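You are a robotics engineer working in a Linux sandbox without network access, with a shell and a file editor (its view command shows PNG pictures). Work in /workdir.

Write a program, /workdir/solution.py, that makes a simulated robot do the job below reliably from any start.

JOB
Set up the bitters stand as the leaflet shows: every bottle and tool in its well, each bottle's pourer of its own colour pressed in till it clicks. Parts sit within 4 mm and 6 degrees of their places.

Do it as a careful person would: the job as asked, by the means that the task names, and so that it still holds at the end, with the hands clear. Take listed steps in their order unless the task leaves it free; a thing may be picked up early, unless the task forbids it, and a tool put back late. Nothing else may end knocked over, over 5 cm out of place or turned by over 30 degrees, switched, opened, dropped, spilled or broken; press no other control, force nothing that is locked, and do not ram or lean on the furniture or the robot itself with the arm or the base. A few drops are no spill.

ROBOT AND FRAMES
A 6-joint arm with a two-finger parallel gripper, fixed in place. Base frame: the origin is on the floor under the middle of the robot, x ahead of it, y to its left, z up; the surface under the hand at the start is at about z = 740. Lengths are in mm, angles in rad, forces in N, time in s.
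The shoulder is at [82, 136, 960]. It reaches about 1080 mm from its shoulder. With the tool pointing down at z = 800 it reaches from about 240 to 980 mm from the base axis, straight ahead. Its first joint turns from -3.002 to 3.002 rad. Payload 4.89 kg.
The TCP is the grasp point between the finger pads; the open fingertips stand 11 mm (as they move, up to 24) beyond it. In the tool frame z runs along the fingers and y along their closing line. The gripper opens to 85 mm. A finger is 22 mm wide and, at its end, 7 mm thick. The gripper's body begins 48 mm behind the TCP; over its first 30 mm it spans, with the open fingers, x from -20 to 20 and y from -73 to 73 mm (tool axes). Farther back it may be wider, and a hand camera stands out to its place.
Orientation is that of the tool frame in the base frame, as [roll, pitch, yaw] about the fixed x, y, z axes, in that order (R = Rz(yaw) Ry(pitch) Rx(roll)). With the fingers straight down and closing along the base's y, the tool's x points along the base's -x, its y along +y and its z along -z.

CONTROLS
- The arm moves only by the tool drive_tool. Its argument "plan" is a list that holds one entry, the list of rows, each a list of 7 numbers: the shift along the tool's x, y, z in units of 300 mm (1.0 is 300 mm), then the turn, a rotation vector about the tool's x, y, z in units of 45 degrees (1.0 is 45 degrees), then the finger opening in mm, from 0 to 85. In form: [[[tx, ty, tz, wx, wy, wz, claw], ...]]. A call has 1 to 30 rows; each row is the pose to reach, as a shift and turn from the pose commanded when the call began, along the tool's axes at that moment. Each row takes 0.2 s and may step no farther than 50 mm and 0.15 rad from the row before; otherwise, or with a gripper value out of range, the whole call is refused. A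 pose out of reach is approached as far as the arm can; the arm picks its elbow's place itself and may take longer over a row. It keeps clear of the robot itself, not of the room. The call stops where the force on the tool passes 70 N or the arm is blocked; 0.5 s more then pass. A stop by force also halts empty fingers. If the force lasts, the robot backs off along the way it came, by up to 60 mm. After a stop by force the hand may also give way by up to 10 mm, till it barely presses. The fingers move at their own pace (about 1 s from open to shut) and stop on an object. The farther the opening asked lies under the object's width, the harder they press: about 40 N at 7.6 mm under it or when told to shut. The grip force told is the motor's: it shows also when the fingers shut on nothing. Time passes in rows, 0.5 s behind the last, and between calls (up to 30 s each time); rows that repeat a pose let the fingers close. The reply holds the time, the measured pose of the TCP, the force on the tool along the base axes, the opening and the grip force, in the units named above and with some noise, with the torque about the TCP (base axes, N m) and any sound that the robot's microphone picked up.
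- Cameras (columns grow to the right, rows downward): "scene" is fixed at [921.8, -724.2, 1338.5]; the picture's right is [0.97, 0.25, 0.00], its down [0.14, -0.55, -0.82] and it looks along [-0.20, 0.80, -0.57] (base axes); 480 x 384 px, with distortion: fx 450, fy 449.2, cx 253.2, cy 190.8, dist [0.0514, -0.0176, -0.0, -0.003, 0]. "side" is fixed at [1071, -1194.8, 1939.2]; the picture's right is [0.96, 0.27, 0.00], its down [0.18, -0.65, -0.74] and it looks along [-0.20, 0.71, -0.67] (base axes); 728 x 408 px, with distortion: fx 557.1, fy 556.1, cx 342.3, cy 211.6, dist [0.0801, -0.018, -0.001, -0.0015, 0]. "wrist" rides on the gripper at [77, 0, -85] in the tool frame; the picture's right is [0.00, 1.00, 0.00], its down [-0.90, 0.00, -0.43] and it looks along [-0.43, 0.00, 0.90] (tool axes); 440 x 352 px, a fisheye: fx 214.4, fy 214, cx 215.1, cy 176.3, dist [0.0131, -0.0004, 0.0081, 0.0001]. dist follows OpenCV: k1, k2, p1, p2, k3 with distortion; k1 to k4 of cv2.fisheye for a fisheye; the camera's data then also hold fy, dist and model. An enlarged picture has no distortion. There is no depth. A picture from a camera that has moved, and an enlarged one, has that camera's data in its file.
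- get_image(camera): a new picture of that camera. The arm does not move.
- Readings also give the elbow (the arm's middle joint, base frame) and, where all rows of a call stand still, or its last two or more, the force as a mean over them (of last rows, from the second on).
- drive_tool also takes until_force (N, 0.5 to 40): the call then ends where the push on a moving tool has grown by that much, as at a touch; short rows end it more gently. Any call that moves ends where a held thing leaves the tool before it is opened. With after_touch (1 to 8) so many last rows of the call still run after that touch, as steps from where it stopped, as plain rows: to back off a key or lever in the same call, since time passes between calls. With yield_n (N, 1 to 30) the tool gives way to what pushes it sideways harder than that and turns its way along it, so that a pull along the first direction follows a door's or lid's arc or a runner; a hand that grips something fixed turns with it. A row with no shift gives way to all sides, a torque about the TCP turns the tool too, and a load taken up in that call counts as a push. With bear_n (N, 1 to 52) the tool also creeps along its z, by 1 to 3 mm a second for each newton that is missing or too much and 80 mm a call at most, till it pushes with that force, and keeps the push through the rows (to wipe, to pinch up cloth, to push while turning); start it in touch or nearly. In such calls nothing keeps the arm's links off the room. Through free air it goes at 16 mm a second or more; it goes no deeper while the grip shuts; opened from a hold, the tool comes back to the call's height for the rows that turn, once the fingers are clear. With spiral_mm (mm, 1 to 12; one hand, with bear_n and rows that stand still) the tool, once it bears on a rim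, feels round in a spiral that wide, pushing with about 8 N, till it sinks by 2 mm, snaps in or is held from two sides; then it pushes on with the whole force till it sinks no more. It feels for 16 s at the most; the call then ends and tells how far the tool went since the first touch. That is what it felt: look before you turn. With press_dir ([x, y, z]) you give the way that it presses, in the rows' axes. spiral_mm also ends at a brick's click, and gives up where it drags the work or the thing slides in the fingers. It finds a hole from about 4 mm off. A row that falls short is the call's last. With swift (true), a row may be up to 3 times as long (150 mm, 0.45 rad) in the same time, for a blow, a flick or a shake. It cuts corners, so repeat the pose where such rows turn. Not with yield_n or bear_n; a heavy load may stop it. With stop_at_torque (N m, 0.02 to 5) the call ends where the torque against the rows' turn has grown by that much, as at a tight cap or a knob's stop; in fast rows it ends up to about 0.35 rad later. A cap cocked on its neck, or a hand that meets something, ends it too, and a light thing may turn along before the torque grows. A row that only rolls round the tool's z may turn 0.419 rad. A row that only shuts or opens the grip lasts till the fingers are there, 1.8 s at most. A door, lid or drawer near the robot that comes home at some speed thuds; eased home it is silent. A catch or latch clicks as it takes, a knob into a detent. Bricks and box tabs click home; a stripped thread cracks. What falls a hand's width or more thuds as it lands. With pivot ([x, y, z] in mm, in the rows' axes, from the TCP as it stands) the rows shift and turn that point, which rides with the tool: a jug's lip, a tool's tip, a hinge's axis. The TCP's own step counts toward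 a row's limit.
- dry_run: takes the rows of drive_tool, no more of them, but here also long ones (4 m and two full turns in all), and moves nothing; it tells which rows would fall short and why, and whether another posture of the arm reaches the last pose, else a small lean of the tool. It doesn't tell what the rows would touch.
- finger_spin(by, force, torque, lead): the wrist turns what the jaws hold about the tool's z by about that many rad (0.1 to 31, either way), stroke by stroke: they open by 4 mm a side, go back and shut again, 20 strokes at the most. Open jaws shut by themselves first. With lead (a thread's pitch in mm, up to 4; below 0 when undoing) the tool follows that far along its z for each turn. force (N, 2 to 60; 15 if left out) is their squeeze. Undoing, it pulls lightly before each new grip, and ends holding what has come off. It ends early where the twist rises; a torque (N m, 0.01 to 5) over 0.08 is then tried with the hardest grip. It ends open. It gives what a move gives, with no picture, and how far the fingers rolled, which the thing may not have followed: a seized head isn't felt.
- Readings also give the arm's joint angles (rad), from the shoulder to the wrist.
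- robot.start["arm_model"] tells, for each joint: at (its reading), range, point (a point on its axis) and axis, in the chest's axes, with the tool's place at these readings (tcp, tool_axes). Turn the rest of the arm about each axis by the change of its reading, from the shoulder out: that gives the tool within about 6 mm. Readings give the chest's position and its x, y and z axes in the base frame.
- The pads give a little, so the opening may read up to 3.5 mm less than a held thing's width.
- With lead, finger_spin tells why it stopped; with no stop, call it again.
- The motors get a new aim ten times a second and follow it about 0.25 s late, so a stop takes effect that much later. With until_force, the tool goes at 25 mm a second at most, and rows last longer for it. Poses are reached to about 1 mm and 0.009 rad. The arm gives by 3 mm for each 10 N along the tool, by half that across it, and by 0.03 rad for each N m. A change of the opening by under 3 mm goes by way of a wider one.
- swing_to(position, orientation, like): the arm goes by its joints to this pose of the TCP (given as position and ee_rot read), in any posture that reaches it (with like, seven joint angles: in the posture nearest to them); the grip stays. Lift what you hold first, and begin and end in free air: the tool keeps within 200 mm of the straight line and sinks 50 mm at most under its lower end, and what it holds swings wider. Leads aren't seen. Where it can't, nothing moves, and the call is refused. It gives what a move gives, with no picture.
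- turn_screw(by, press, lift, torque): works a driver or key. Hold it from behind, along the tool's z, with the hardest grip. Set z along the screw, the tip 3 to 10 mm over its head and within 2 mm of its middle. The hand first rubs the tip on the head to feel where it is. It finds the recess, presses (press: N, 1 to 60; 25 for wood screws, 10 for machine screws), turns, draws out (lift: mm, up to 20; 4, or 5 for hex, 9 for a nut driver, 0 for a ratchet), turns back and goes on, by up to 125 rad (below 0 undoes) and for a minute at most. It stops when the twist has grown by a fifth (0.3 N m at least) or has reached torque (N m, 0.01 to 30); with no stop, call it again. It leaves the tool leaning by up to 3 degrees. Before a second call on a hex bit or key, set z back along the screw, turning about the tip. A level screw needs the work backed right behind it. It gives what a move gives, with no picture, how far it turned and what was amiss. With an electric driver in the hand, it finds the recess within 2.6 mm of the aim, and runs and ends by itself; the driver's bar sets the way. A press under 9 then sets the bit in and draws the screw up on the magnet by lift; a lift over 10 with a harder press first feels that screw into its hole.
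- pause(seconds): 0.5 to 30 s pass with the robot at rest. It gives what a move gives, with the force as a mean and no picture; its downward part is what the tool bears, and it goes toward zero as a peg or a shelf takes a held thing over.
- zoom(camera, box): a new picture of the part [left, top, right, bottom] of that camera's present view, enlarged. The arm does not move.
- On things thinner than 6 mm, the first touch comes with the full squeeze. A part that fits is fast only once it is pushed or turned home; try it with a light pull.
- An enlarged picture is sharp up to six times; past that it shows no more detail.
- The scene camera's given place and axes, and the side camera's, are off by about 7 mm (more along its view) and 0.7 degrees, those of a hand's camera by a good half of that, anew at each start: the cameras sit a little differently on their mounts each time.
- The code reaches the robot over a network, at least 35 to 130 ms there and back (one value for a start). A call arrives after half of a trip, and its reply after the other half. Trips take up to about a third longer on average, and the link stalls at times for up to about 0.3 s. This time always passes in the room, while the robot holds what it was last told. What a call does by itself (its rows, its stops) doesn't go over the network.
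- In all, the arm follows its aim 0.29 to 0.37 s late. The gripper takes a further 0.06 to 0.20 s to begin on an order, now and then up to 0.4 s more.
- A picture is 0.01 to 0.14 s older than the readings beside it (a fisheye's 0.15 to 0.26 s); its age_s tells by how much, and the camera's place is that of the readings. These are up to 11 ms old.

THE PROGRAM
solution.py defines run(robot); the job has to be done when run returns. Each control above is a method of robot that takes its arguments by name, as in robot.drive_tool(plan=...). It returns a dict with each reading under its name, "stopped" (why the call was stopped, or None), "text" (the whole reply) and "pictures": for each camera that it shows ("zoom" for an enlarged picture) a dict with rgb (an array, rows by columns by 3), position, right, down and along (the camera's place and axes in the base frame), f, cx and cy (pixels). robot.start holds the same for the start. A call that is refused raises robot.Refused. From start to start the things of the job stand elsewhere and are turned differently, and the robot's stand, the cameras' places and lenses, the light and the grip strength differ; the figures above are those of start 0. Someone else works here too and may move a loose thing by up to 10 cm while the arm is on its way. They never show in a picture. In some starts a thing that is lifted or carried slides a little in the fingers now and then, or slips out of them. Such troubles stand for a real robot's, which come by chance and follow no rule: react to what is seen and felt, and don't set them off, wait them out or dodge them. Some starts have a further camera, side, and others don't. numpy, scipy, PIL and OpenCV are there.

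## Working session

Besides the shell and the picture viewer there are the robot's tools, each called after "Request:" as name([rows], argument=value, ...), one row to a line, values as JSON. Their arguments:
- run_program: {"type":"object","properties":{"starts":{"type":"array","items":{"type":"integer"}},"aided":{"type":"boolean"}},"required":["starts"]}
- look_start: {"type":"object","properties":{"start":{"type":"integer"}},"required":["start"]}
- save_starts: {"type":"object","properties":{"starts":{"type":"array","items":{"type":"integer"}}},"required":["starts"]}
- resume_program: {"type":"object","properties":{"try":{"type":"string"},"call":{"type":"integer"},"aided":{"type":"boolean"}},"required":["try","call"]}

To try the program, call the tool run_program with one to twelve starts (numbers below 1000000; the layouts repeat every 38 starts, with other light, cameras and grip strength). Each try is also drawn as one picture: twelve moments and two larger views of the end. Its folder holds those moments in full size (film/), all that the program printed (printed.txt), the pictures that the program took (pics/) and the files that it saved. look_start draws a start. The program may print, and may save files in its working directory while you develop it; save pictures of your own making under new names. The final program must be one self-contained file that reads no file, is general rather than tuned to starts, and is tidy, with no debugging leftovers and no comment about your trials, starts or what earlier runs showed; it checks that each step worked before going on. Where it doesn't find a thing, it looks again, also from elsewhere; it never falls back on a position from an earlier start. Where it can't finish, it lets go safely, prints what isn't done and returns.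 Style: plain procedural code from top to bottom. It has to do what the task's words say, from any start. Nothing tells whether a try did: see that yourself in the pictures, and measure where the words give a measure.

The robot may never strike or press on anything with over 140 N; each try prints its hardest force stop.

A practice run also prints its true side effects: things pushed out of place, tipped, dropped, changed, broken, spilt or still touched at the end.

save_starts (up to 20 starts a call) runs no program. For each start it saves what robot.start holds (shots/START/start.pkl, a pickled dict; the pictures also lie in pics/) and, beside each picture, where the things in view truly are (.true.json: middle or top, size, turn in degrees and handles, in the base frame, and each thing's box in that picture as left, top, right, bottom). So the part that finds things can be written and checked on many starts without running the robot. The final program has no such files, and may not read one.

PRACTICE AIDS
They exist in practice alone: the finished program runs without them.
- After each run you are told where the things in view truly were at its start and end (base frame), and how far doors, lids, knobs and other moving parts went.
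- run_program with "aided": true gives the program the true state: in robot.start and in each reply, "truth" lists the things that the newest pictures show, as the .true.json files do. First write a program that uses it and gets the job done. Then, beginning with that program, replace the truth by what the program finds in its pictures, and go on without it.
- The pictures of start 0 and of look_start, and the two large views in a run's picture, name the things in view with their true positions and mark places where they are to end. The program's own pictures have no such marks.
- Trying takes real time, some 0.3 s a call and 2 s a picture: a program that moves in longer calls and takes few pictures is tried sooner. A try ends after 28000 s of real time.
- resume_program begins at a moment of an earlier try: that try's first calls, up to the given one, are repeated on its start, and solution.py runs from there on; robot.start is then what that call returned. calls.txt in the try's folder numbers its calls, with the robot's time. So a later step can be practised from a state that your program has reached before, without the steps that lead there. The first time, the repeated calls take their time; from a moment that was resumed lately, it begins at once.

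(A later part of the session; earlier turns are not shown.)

View /workdir/v/a.png

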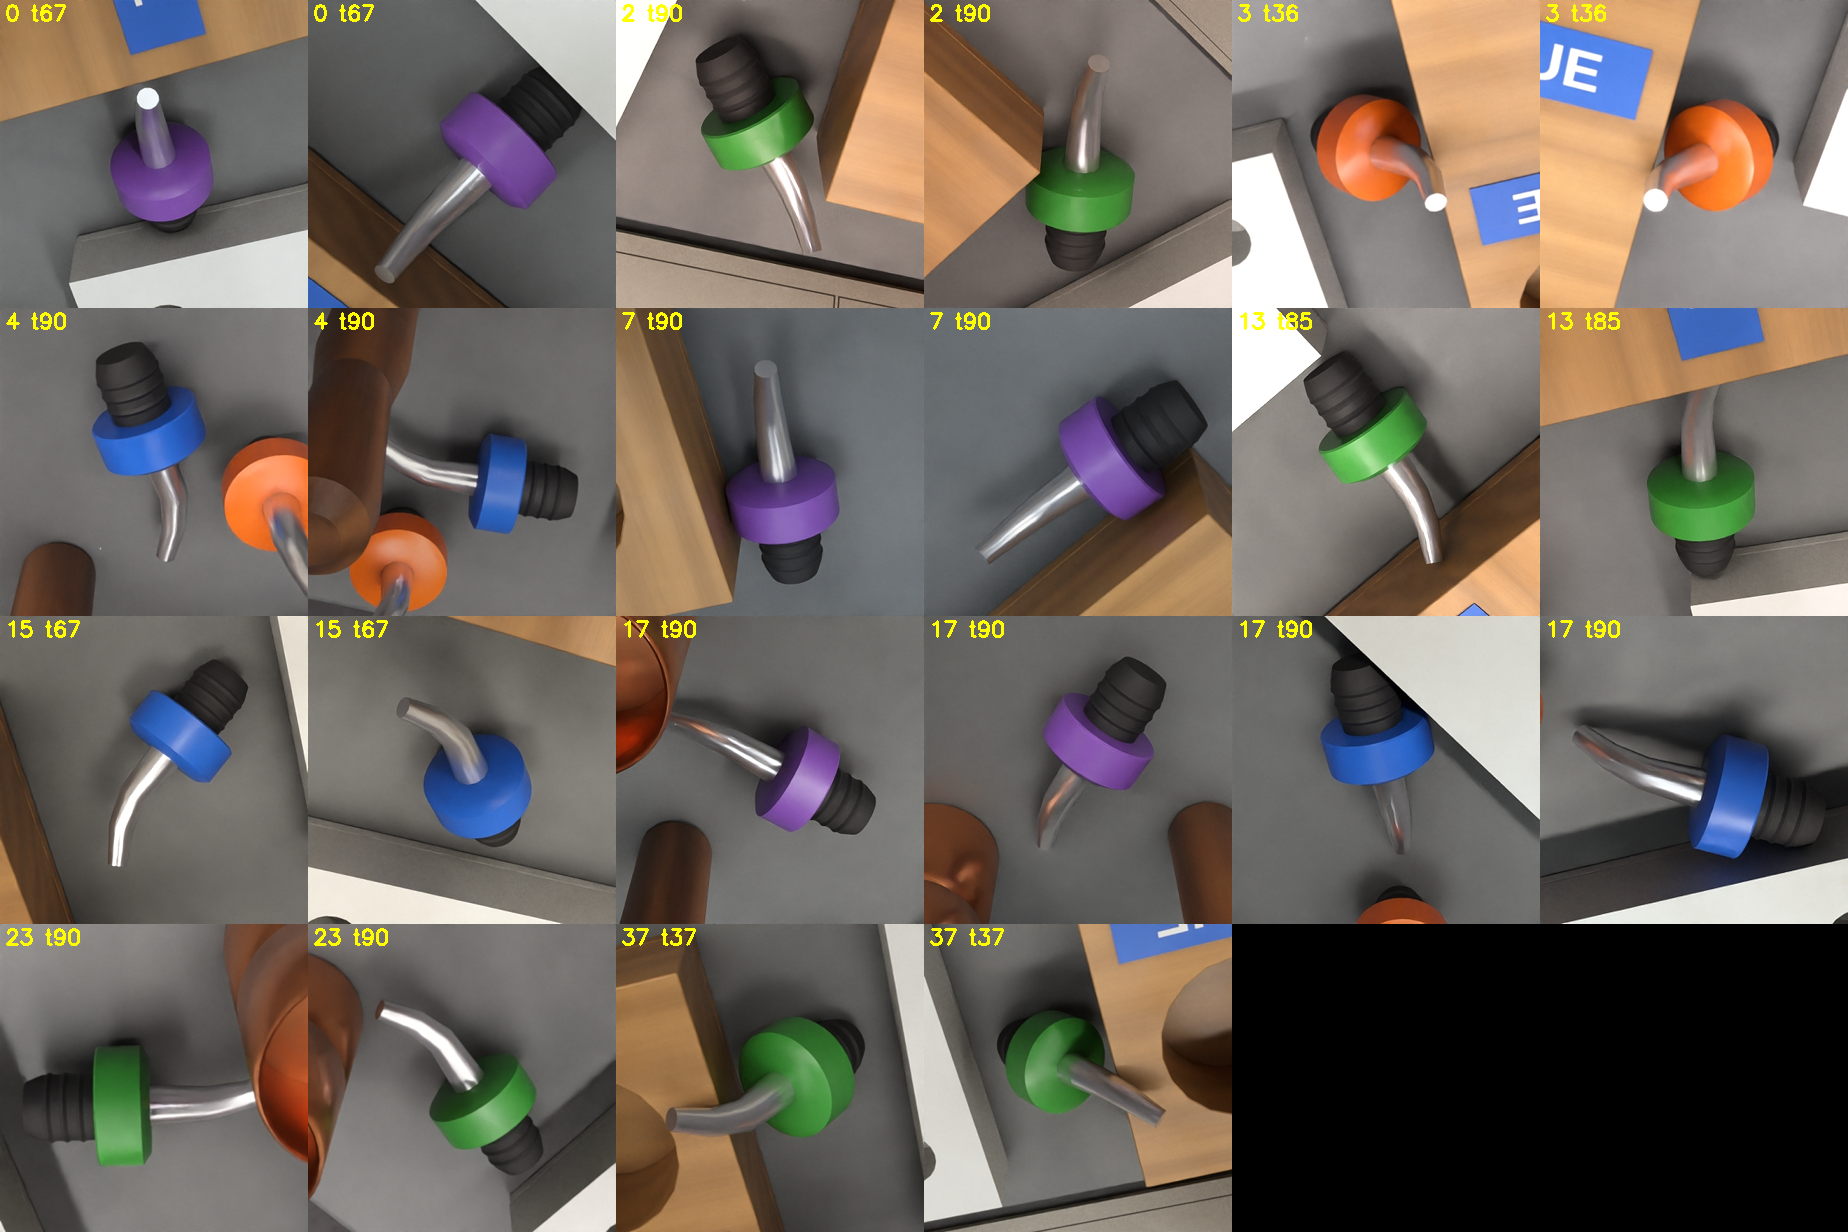

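```bash
cd /workdir && ls -la . src dev runs && cat src/a_geometry.py
```

```text
.:
total 76
drwxr-xr-x  9 agent agent  4096 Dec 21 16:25 .
drwxr-xr-x 22 root  root   4096 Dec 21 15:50 ..
drwxr-xr-x  2 agent agent  4096 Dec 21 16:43 dev
-rw-r--r--  1 agent agent   757 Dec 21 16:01 mont.py
drwxr-xr-x  2 agent agent  4096 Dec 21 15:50 pics
drwxr-xr-x 20 agent agent  4096 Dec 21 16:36 runs
drwxr-xr-x 40 agent agent  4096 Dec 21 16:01 shots
-rw-r--r--  1 agent agent 35092 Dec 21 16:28 solution.py
drwxr-xr-x  2 agent agent  4096 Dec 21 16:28 src
drwxr-xr-x  3 agent agent  4096 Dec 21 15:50 start0
drwxr-xr-x  2 agent agent  4096 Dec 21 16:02 v

dev:
total 80
drwxr-xr-x 2 agent agent  4096 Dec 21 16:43 .
drwxr-xr-x 9 agent agent  4096 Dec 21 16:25 ..
-rw-r--r-- 1 agent agent 32582 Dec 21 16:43 _all.py
-rw-r--r-- 1 agent agent   952 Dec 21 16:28 aid.py
-rw-r--r-- 1 agent agent  1558 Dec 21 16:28 collect.py
-rw-r--r-- 1 agent agent  1338 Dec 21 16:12 geo.py
-rw-r--r-- 1 agent agent  3619 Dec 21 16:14 lib0.py
-rw-r--r-- 1 agent agent   709 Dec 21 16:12 t1.py
-rw-r--r-- 1 agent agent  2663 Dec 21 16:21 t2.py
-rw-r--r-- 1 agent agent   850 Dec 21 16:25 t3.py
-rw-r--r-- 1 agent agent   735 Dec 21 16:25 t4.py
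-rw-r--r-- 1 agent agent   275 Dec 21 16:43 t5.py
-rw-r--r-- 1 agent agent  2429 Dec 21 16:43 util.py

runs:
total 80
drwxr-xr-x 20 agent agent 4096 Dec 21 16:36 .
drwxr-xr-x  9 agent agent 4096 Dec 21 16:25 ..
drwxr-xr-x  4 agent agent 4096 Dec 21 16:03 003_start2
drwxr-xr-x  4 agent agent 4096 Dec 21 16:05 004_start2
drwxr-xr-x  4 agent agent 4096 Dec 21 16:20 005_start2
drwxr-xr-x  4 agent agent 4096 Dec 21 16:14 006_start9
drwxr-xr-x  4 agent agent 4096 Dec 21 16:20 007_start9
drwxr-xr-x  4 agent agent 4096 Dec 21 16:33 008_start0
drwxr-xr-x  4 agent agent 4096 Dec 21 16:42 009_start10
drwxr-xr-x  4 agent agent 4096 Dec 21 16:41 009_start13
drwxr-xr-x  4 agent agent 4096 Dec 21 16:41 009_start15
drwxr-xr-x  4 agent agent 4096 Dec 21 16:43 009_start17
drwxr-xr-x  4 agent agent 4096 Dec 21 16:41 009_start2
drwxr-xr-x  4 agent agent 4096 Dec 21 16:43 009_start20
drwxr-xr-x  4 agent agent 4096 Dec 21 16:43 009_start23
drwxr-xr-x  4 agent agent 4096 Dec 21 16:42 009_start3
drwxr-xr-x  4 agent agent 4096 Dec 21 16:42 009_start37
drwxr-xr-x  4 agent agent 4096 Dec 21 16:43 009_start4
drwxr-xr-x  4 agent agent 4096 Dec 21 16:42 009_start7
drwxr-xr-x  4 agent agent 4096 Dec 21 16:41 009_start8

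src:
total 48
drwxr-xr-x 2 agent agent  4096 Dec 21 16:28 .
drwxr-xr-x 9 agent agent  4096 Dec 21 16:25 ..
-rw-r--r-- 1 agent agent 11903 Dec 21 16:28 a_geometry.py
-rw-r--r-- 1 agent agent  1873 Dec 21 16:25 b_camera.py
-rw-r--r-- 1 agent agent  9066 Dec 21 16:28 d_edges.py
-rw-r--r-- 1 agent agent  9740 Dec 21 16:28 e_motion.py
"""Sets up the bitters stand in the leaflet's order: bottles, pourers, tools.

Lengths are in mm and angles in rad. A pose is a 4 x 4 matrix in the base frame. A part's own frame
has its origin in the middle of its foot and z along its axis; a pourer's spout bends towards -x.
"""
import functools

import cv2
import numpy as np
from scipy import ndimage
from scipy.spatial.transform import Rotation

# ---------------------------------------------------------------- the kit

TABLE = 740.0
UP = np.array([0.0, 0.0, 1.0])
COLOURS = ("orange", "green", "purple", "blue")
TOOLS = ("thimble", "mister", "muddler")
PARTS = [c + " bottle" for c in COLOURS] + [c + " pourer" for c in COLOURS] + list(TOOLS)

STAND_HEIGHT, WELL_FLOOR, BLOCK_HEIGHT, PLUG = 40.0, 8.0, 27.0, 18.0
WELLS = {"orange bottle": (-117, 38, 24), "green bottle": (-39, 38, 24), "purple bottle": (39, 38, 24),
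         "blue bottle": (117, 38, 24), "thimble": (-78, -45, 21), "mister": (0, -45, 17),
         "muddler": (78, -45, 13)}  # x, y and radius in the stand's frame

# The outer profile of each round part as (height, radius), and the heights of its sharp rims.
PROFILE = {
    "bottle": [(0, 21), (3, 23), (82, 23), (92, 20), (104, 12.5), (125, 12.5)],
    "pourer": [(0, 6.5), (6, 8.7), (18, 8.7), (18.01, 15), (29, 15)],
    "thimble": [(0, 20), (77, 20)],
    "mister": [(0, 16), (70, 16), (76, 11), (101, 11), (102, 10)],
    "muddler": [(0, 12), (55, 12), (75, 9), (130, 10.5), (137, 6)],
}
RIMS = {"bottle": (0, 104, 125), "pourer": (0, 18.01, 29), "thimble": (0, 77), "mister": (0, 76, 102),
        "muddler": (0, 137)}
MIDDLE = {"bottle": 50, "pourer": 23.5, "thimble": 38.5, "mister": 90, "muddler": 68.5}  # of the coloured piece
SPOUT = np.array([(0, 29, 4.5), (0, 42, 4.2), (-3, 54, 3.6), (-9, 64.5, 2.8)])  # x, z, radius

# The same parts as stacked cylinders (bottom, top, radius), for clearance and for lines of sight.
STACK = {
    "bottle": [(0, 87, 23), (87, 100, 19), (100, 125, 12.5)],
    "pourer": [(0, 18, 8.7), (18, 29, 15)],
    "thimble": [(0, 77, 20)],
    "mister": [(0, 75, 16), (75, 102, 10.5)],
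    "muddler": [(0, 62, 12), (62, 137, 10.5)],
}


# ---------------------------------------------------------------- poses and solids

def kind_of(name):
    return name.split()[-1]


def unit(v):
    v = np.asarray(v, float)
    return v / (np.linalg.norm(v, axis=-1, keepdims=True) + 1e-12)


def wrap(angle):
    return (angle + np.pi) % (2 * np.pi) - np.pi


def pose(place=(0, 0, 0), turn=(0, 0, 0)):
    """A pose from a place and a rotation matrix or rotation vector."""
    T = np.eye(4)
    T[:3, :3] = turn if np.ndim(turn) == 2 else Rotation.from_rotvec(turn).as_matrix()
    T[:3, 3] = place
    return T


def shifted(T, by):
    return pose(T[:3, 3] + by, T[:3, :3])


def apply(T, points):
    return np.asarray(points, float) @ T[:3, :3].T + T[:3, 3]


def inverse(T):
    return pose(-T[:3, :3].T @ T[:3, 3], T[:3, :3].T)


def heading(T):
    return np.arctan2(T[1, 0], T[0, 0])


def lean(T):
    return np.arccos(np.clip(T[2, 2], -1, 1))


def turn_between(a, b):
    """The shortest rotation vector that takes the direction a to b."""
    normal = np.cross(a, b)
    size = np.linalg.norm(normal)
    return (normal / size if size > 1e-9 else np.array([1.0, 0, 0])) * np.arctan2(size, np.dot(a, b))


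def box(middle, half, turn=(0, 0, 0)):
    return "box", pose(middle, turn), np.array(half, float)


def rod(a, b, radius):
    a, b = np.array(a, float), np.array(b, float)
    half = np.array([radius, radius, np.linalg.norm(b - a) / 2])
    return "rod", pose((a + b) / 2, turn_between(UP, unit(b - a))), half


def moved(T, solids):
    return [(shape, T @ own, half) for shape, own, half in solids]


def solids_of(name, T):
    kind = kind_of(name)
    if kind == "stand":
        own = [box((0, 0, STAND_HEIGHT / 2), (155, 80, STAND_HEIGHT / 2))]
    elif kind == "block":
        own = [box((0, 0, BLOCK_HEIGHT / 2), (60, 60, BLOCK_HEIGHT / 2))]
    elif kind == "leaflet":
        own = [box((0, -26, 132), (210, 2.5, 150), (-0.49, 0, 0)), box((0, 0, 1.5), (210, 96.5, 1.5))]
    else:
        own = [rod((0, 0, low), (0, 0, high), radius) for low, high, radius in STACK[kind]]
        if kind == "pourer":
            own += [rod((a[0], 0, a[1]), (b[0], 0, b[1]), a[2]) for a, b in zip(SPOUT, SPOUT[1:])]
    return moved(T, own)


def solids_but(world, *left_out):
    return [s for name, T in world.items() if name not in left_out for s in solids_of(name, T)]


def distance(solid, points):
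    """How far each point is outside the solid (below 0: inside)."""
    shape, T, half = solid
    p = np.abs((points - T[:3, 3]) @ T[:3, :3])
    q = p - half if shape == "box" else np.stack([np.hypot(p[:, 0], p[:, 1]) - half[0], p[:, 2] - half[2]], 1)
    return np.sqrt((np.maximum(q, 0) ** 2).sum(1)) + np.minimum(q.max(1), 0)


def first_hit(solids, eye, points):
    """Where the sight line to each point first meets a solid: 0 at the eye, 1 at the point, inf if never."""
    first = np.full(len(points), np.inf)
    for shape, T, half in solids:
        o = (eye - T[:3, 3]) @ T[:3, :3]
        d = (points - eye) @ T[:3, :3] + 1e-9
        ends = np.stack([(-half - o) / d, (half - o) / d])
        enter, leave = ends.min(0).max(1), ends.max(0).min(1)
        if shape == "rod":
            a, b = d[:, 0] ** 2 + d[:, 1] ** 2, d[:, :2] @ o[:2]
            root = np.sqrt(np.maximum(b * b - a * (o[:2] @ o[:2] - half[0] ** 2), 0))
            enter, leave = np.maximum(enter, (-b - root) / a), np.minimum(leave, (-b + root) / a)
        first = np.where((enter < leave) & (enter > 0), np.minimum(first, enter), first)
    return first


def skin(solid, spacing):
    """Points on the surface of a solid."""
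    shape, T, half = solid
    steps = [np.linspace(-h, h, int(np.ceil(2 * h / spacing)) + 1) for h in half]
    if shape == "box":
        p = np.stack(np.meshgrid(*steps), -1).reshape(-1, 3)
        return apply(T, p[(np.abs(p) > half - 1e-6).any(1)])
    rings = [(half[0], z) for z in steps[2]]
    rings += [(r, z) for r in np.arange(half[0] - spacing, 0, -spacing) for z in (-half[2], half[2])]
    p = [(r * np.cos(a), r * np.sin(a), z) for r, z in rings
         for a in np.linspace(0, 2 * np.pi, max(8, int(2 * np.pi * r / spacing)), endpoint=False)]
    return apply(T, p)


# ---------------------------------------------------------------- the hand

def tip_reach(opening):
    """How far the fingertips stand beyond the TCP: their links swing on an arc."""
    return np.sqrt(57.5 ** 2 - (opening / 2 - 5.7) ** 2) - 33


def hand_solids(opening):
    """The gripper with its camera, in the tool frame; the two pads come first."""
    tip, y = tip_reach(opening), opening / 2
    swing = np.arctan2(37, 44) - np.arcsin((y - 5.7) / 57.5)
    knuckle, heel = np.array([y + 7.5, tip - 44.5]), np.array([y + 25.5, tip - 51])
    crank = np.array([30.6, -83.5]) + 31.7 * np.array([np.cos(swing - 0.12), np.sin(swing - 0.12)])
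    links = [((y + 8, tip - 24), knuckle, 11, 5), (knuckle, heel, 13.5, 6), (heel, crank, 13.5, 6),
             ((13.2, -77.5), knuckle, 19.5, 6), ((30.6, -83.5), crank, 12, 6)]
    solids = [box((0, side * (y + 3.75), tip - 18.75), (11, 3.75, 18.75)) for side in (-1, 1)]
    for side in (-1, 1):
        for a, b, width, thick in links:
            a, b = np.array([0, side * a[0], a[1]]), np.array([0, side * b[0], b[1]])
            half = (width, thick, np.linalg.norm(b - a) / 2 + thick * 0.8)
            solids.append(box((a + b) / 2, half, turn_between(UP, unit(b - a))))
    return solids + [box((0, 0, -80), (22, 38, 16)), rod((0, 0, -88), (0, 0, -150), 39),
                     box((-39, 0, -97), (12, 18, 19)), rod((30, 0, -115), (80, 0, -100), 8),
                     box((83, 0, -98), (13, 13, 12), (0, -0.445, 0))]


@functools.cache
def hand_skin(opening):
    solids = hand_solids(opening)
    return np.vstack([skin(s, 4) for s in solids[:2]] + [skin(s, 9) for s in solids[2:]])


def tool_pose(place, yaw, tilt=0.0):
    """Fingers down and closing level, the camera on the side of yaw; tilt swings the body to that side."""
    c, s = np.cos(yaw), np.sin(yaw)
    return pose(place, np.array([[c, s, 0], [s, -c, 0], [0, 0, -1]])) @ pose(turn=(0, -tilt, 0))


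# ---------------------------------------------------------------- the arm

SHOULDER = np.array([60.0, 0.0, 960.0])
UPPER_ARM, FOREARM, SIDE_STEP, WRIST_STEP, HAND = 425.0, 392.0, 134.0, 100.0, 242.1


def arm_points(q):
    """Elbow, the two wrist centres, the arm's side direction and the tool's pose for the angles
    (base, shoulder, elbow, slope of the wrist link, wrist, roll)."""
    out, side = np.array([np.cos(q[0]), np.sin(q[0]), 0]), np.array([-np.sin(q[0]), np.cos(q[0]), 0])
    elbow = SHOULDER + SIDE_STEP * side + UPPER_ARM * (np.sin(q[1]) * out + np.cos(q[1]) * UP)
    inner = elbow + FOREARM * (np.sin(q[1] + q[2]) * out + np.cos(q[1] + q[2]) * UP)
    link = np.cos(q[3]) * out + np.sin(q[3]) * UP
    outer = inner + WRIST_STEP * link
    z = np.cos(q[4]) * side + np.sin(q[4]) * np.cross(side, link)
    x = -np.cos(q[5]) * link - np.sin(q[5]) * np.cross(z, link)
    return elbow, inner, outer, side, pose(outer + HAND * z, np.c_[x, np.cross(z, x), z])


def angles_for(T, spare=0.0):
    """The angles of arm_points that reach a pose with room to spare, or None."""
    x, z = T[:3, 0], T[:3, 2]
    outer = T[:3, 3] - HAND * z - SHOULDER
    if np.hypot(outer[0], outer[1]) < 200 + 40 * spare:
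        return None
    base = np.arctan2(outer[1], outer[0]) - np.arcsin(SIDE_STEP / np.hypot(outer[0], outer[1]))
    out, side = np.array([np.cos(base), np.sin(base), 0]), np.array([-np.sin(base), np.cos(base), 0])
    link = unit(np.cross(z, side))
    inner = outer - WRIST_STEP * link
    r, h = inner @ out, inner[2]
    bend = np.arccos(np.clip((r * r + h * h - UPPER_ARM ** 2 - FOREARM ** 2) / (2 * UPPER_ARM * FOREARM), -1, 1))
    shoulder = np.arctan2(r, h) - np.arctan2(FOREARM * np.sin(bend), UPPER_ARM + FOREARM * np.cos(bend))
    q = np.array([base, shoulder, bend, np.arctan2(link[2], link @ out), np.arccos(z @ side),
                  np.arctan2(np.cross(x, link) @ z, -link @ x)])
    fits = (0.15 + 0.15 * spare < bend < 2.6 - 0.1 * spare and abs(q[3]) < 1.4 - 0.1 * spare
            and abs(q[4] - np.pi / 2) < 1.2 - 0.1 * spare and abs(q[5]) < 3.04 - 0.06 * spare)
    return q if fits else None


def arm_solids(q):
    elbow, inner, outer, side, T = arm_points(q)
    link, z = unit(outer - inner), T[:3, 2]
    return [rod(outer - 60 * z, outer + 95 * z, 45), rod(inner - 60 * link, outer, 45),
            rod(inner - 190 * side, inner, 45), rod(elbow - 127 * side, inner - 127 * side, 50),
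            rod(SHOULDER + SIDE_STEP * side, elbow, 62)]


def clearance(T, points, solids, limit=40.0):
    """The least distance, up to limit, between points that ride with the tool and the solids or the table."""
    points = apply(T, points)
    low, high = points.min(0), points.max(0)
    least = min(limit, low[2] - TABLE + 6)
    for solid in solids:
        span = np.abs(solid[1][:3, :3]) @ solid[2] + least
        near = (np.abs(points - solid[1][:3, 3]) < span).all(1) if (
            (solid[1][:3, 3] - span < high) & (solid[1][:3, 3] + span > low)).all() else None
        if near is not None and near.any():
            least = min(least, distance(solid, points[near]).min())
        if least < 0:
            break
    return least


def arm_is_clear(q, solids):
    """Whether the wrist and forearm keep well off the solids and the table."""
    for _, T, half in arm_solids(q)[:4]:
        spine = T[:3, 3] + np.linspace(-1, 1, int(half[2] / 12))[:, None] * (half[2] - 15) * T[:3, 2]
        if spine[:, 2].min() < TABLE + half[0] + 20:
            return False
        if clearance(np.eye(4), spine, solids, half[0] + 20) < half[0] + 18:
            return False
    return True
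```

```bash
cd /workdir && cat src/b_camera.py src/d_edges.py
```

```text
# ---------------------------------------------------------------- cameras

def camera_pose(picture):
    """The pose that the robot gives for a picture's camera: x right, y down, z along its view."""
    u, _, v = np.linalg.svd(np.array([picture["right"], picture["down"], picture["along"]]).T)
    return pose(picture["position"], u @ v)


def project(view, points):
    """The pixels of points in a view; points behind the camera land far outside of it."""
    T = view["pose"]
    p = (np.asarray(points, float) - T[:3, 3]) @ T[:3, :3]
    a = p[..., :2] / np.maximum(p[..., 2:], 1e-3)
    r = np.linalg.norm(a, axis=-1, keepdims=True) + 1e-9
    if view.get("model") == "fisheye":
        t, k = np.arctan(r), view["dist"]
        a = a / r * t * (1 + k[0] * t ** 2 + k[1] * t ** 4 + k[2] * t ** 6 + k[3] * t ** 8)
    elif view.get("model"):
        k, s = view["dist"], np.minimum(r, 1.2) ** 2
        x, y = np.clip(a[..., :1], -2, 2), np.clip(a[..., 1:], -2, 2)
        a = a * (1 + k[0] * s + k[1] * s * s) + np.concatenate(
            [2 * k[2] * x * y + k[3] * (s + 2 * x * x), k[2] * (s + 2 * y * y) + 2 * k[3] * x * y], -1)
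    pixels = a * [view["f"], view.get("fy", view["f"])] + [view["cx"], view["cy"]]
    return np.where(p[..., 2:] > 1, np.clip(pixels, -1e4, 1e4), -1e4)


def in_frame(view, pixels, border=2):
    rows, columns = view["rgb"].shape[:2]
    return ((pixels >= border) & (pixels <= [columns - 1 - border, rows - 1 - border])).all(-1)


def sample(image, pixels):
    """The image's values at an array of pixels."""
    flat = pixels.reshape(-1, 2).astype(np.float32)
    padded = np.vstack([flat, np.zeros((256 - len(flat) % 256, 2), np.float32)]).reshape(-1, 256, 2)
    values = cv2.remap(image, padded, None, cv2.INTER_LINEAR)
    return values.reshape(-1, *image.shape[2:])[:len(flat)].reshape(pixels.shape[:-1] + image.shape[2:])


# ---------------------------------------------------------------- exact poses from edges

def circle(x, y, z, radius, spacing):
    """Points on a level circle, with their tangents."""
    a = np.linspace(0, 2 * np.pi, max(12, int(2 * np.pi * radius / spacing)), endpoint=False)
    return (np.c_[x + radius * np.cos(a), y + radius * np.sin(a), z + 0 * a], np.c_[-np.sin(a), np.cos(a), 0 * a])


def line(a, b, spacing):
    a, b = np.array(a, float), np.array(b, float)
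    count = max(1, int(np.linalg.norm(b - a) / spacing))
    return a + (np.arange(count)[:, None] + 0.5) / count * (b - a), np.tile(unit(b - a), (count, 1))


def frame(corners, spacing):
    return [line(a, b, spacing) for a, b in zip(corners, corners[1:] + corners[:1])]


def joined(pieces):
    return np.vstack([p for p, _ in pieces]), np.vstack([t for _, t in pieces])


def spout_outline(eye):
    pieces = []
    for a, b in zip(SPOUT, SPOUT[1:]):
        points, tangents = line((a[0], 0, a[1]), (b[0], 0, b[1]), 1.0)
        radii = np.interp(points[:, 2], SPOUT[:, 1], SPOUT[:, 2])[:, None]
        across = np.cross(tangents, unit(points - eye))
        if np.linalg.norm(across[0]) > 0.2:
            pieces += [(points + side * radii * unit(across), tangents) for side in (-1, 1)]
    end = pose((SPOUT[-1, 0], 0, SPOUT[-1, 1]), turn_between(UP, tangents[0]))
    points, tangents = circle(0, 0, 0, SPOUT[-1, 2], 0.8)
    return pieces + [(apply(end, points), tangents @ end[:3, :3].T)]


def round_outline(kind, eye, with_spout):
    """The edges of a round part that an eye sees, all in the part's own frame."""
    heights, radii = np.array(PROFILE[kind], float).T
    spacing = 1.5 if kind == "pourer" else 2.5
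    pieces = [circle(0, 0, z, np.interp(z, heights, radii), spacing) for z in RIMS[kind]]
    off_axis, bearing = np.hypot(eye[0], eye[1]) + 1e-6, np.arctan2(eye[1], eye[0])
    slopes = np.diff(radii) / np.diff(heights)
    cosines = (radii[:-1] + slopes * (eye[2] - heights[:-1])) / off_axis  # where each cone turns from the eye
    for z0, z1, r0, r1, cosine in zip(heights, heights[1:], radii, radii[1:], cosines):
        if abs(cosine) < 0.95:
            for a in (bearing - np.arccos(cosine), bearing + np.arccos(cosine)):
                x, y = np.cos(a), np.sin(a)
                pieces.append(line((r0 * x, r0 * y, z0), (r1 * x, r1 * y, z1), spacing))
    for z, r, below, above in zip(heights[1:], radii[1:], cosines, cosines[1:]):
        if z not in RIMS[kind]:
            points, tangents = circle(0, 0, z, r, spacing)
            facing = points[:, :2] @ eye[:2] / (r * off_axis)
            on_edge = (facing > below) != (facing > above)
            pieces.append((points[on_edge], tangents[on_edge]))
    points, tangents = joined(pieces)
    seen = np.ones(len(points), bool)
    if kind == "pourer" and with_spout:
        seen = first_hit(solids_of(kind, np.eye(4))[2:], eye, points) > 1
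        points, tangents = joined([(points[seen], tangents[seen])] + spout_outline(eye))
    ray = points[:, None] + unit(eye - points)[:, None] * np.geomspace(1, 140, 40)[:, None]
    inside = np.hypot(ray[..., 0], ray[..., 1]) < np.interp(ray[..., 2], heights + 0.01, radii, 0, 0) - 0.3
    seen = ~inside.any(1)
    return points[seen], tangents[seen]


def outline(name, eye, with_spout=False):
    """Points on a thing's visible edges and their tangents, in its own frame."""
    kind = kind_of(name)
    if kind == "stand":
        rim = frame([(x, y, STAND_HEIGHT) for x, y in ((-155, -80), (155, -80), (155, 80), (-155, 80))], 8)
        return joined([circle(x, y, STAND_HEIGHT, r, 3) for x, y, r in WELLS.values()] + rim)
    return round_outline(kind, eye, with_spout)


def find_edges(name, T, view, others, reach, with_spout=False):
    """For each visible outline point: its place, the direction across the edge, how far along that the
    picture's edge lies, whether there is one, and the size of a pixel there."""
    eye = view["pose"][:3, 3]
    points, tangents = outline(name, apply(inverse(T), eye), with_spout)
    points, tangents = apply(T, points), tangents @ T[:3, :3].T
    across = unit(np.cross(points - eye, tangents))
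    seen = in_frame(view, project(view, points), 4)
    for side in (-1, 1):
        seen &= first_hit(others + view["robot"], eye, points + side * across) > 0.99
    points, across = points[seen], across[seen]
    if not len(points):
        return points, across, np.zeros(0), np.zeros(0, bool), np.zeros(0)
    pixel = 1 / np.linalg.norm(project(view, points + across) - project(view, points), axis=1)
    reach = max(reach, 1.5 * np.median(pixel))
    steps = np.linspace(-reach, reach, 25) * 1.2
    step = steps[1] - steps[0]
    blur = max(0.7, 0.8 * step / np.median(pixel))
    tones = sample(cv2.GaussianBlur(view["lab"], (0, 0), blur),
                   project(view, points[:, None] + across[:, None] * steps[:, None]))
    slope = (tones[:, 4:] - tones[:, :-4]) * (blur * pixel / (4 * step))[:, None, None]
    strength = np.linalg.norm(slope, axis=2)
    if name == "stand":
        in_well = np.abs(apply(inverse(T), points)[:, :2] / [155, 80]).max(1) < 0.99
        strength[in_well] = np.maximum(slope[in_well, :, 0], 0)
    steps = steps[2:-2]
    before, here, after = strength[:, :-2], strength[:, 1:-1], strength[:, 2:]
    peaks = np.where((here >= before) & (here > after), here * np.exp(-(steps[1:-1] / reach) ** 2), 0)
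    row, best = np.arange(len(points)), peaks.argmax(1)
    a, b, c = before[row, best], here[row, best], after[row, best]
    offset = steps[best + 1] + step * np.clip((c - a) / (2 * (2 * b - a - c) + 1e-6), -0.5, 0.5)
    return points, across, offset, peaks[row, best] > 0.5, pixel


def robust_solve(rows, values, noise, prior, drift, tolerance):
    """Least squares that plays down values more than tolerance off; prior holds drift + answer near 0."""
    x = np.zeros(rows.shape[1])
    for widen in (4, 2, 1.5, 1, 1, 1):
        weight = 1 / noise ** 2 / (1 + ((values - rows @ x) / (tolerance * widen)) ** 2) ** 2
        normal = rows.T @ (rows * weight[:, None]) + np.diag(prior ** -2.0)
        x = np.linalg.solve(normal, rows.T @ (values * weight) - drift / prior ** 2)
    return x


def fit_edges(name, T, views, others, freedom, reaches=(3, 2, 1.2, 0.8, 0.8), with_spout=False):
    """Moves a pose till the thing's outline lies on the pictures' edges. freedom holds the shift and the
    turn to be expected, about the thing's own axes. Returns the pose and the share of outline confirmed."""
    middle = pose((0, 0, MIDDLE.get(kind_of(name), 0)))
    drift, share = np.zeros(6), 0.0
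    for reach in reaches:
        found = [find_edges(name, T, view, others, reach, with_spout) for view in views]
        points, across, offset, good, pixel = (np.concatenate(column) for column in zip(*found))
        if good.sum() < 12:
            return T, 0.0
        share = np.mean(good & (np.abs(offset) < 0.3 + 0.8 * pixel))
        own, way = apply(inverse(T @ middle), points[good]), across[good] @ T[:3, :3]
        x = robust_solve(np.c_[way, np.cross(own, way)], offset[good], 0.5 + 2 * pixel[good],
                         np.array(freedom, float), drift, 0.35 * reach + 0.5 * pixel[good])
        T, drift = T @ middle @ pose(x[:3], x[3:]) @ inverse(middle), drift + x
    return T, share


def calibrate(stand, views, mounts, others):
    """Fits the stand's pose together with how each camera really sits on its mount."""
    cameras = sorted({view["camera"] for view in views})
    prior = np.array([50, 50, 0.2] + [7, 7, 14, 0.012, 0.012, 0.012] * len(cameras))
    drift = np.zeros(len(prior))
    for reach in (14, 10, 7, 4, 2.5, 1.5, 1.2, 1.2):
        rows, values, pixels, shares = [], [], [], {}
        for view in views:
            points, across, offset, good, pixel = find_edges("stand", stand, view, others, reach)
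            shares.setdefault(view["camera"], []).extend(good & (np.abs(offset) < 0.3 + 0.8 * pixel))
            row = np.zeros((len(points), len(prior)))
            row[:, :3] = np.c_[across[:, :2], np.cross(points - stand[:3, 3], across)[:, 2]]
            own, way = apply(inverse(view["pose"]), points), across @ view["pose"][:3, :3]
            first = 3 + 6 * cameras.index(view["camera"])
            row[:, first:first + 6] = -np.c_[way, np.cross(own, way)]
            rows.append(row[good])
            values.append(offset[good])
            pixels.append(pixel[good])
        pixels = np.concatenate(pixels)
        x = robust_solve(np.vstack(rows), np.concatenate(values), 0.3 + pixels, prior, drift,
                         0.3 * reach + 0.3 * pixels)
        drift += x
        stand = pose(stand[:3, 3] + [x[0], x[1], 0], (0, 0, heading(stand) + x[2]))
        for camera, change in zip(cameras, x[3:].reshape(-1, 6)):
            mounts[camera] = mounts[camera] @ pose(change[:3], change[3:])
        for view in views:
            view["pose"] = view["given"] @ mounts[view["camera"]]
    return stand, {camera: np.mean(marks) if marks else 0.0 for camera, marks in shares.items()}
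```

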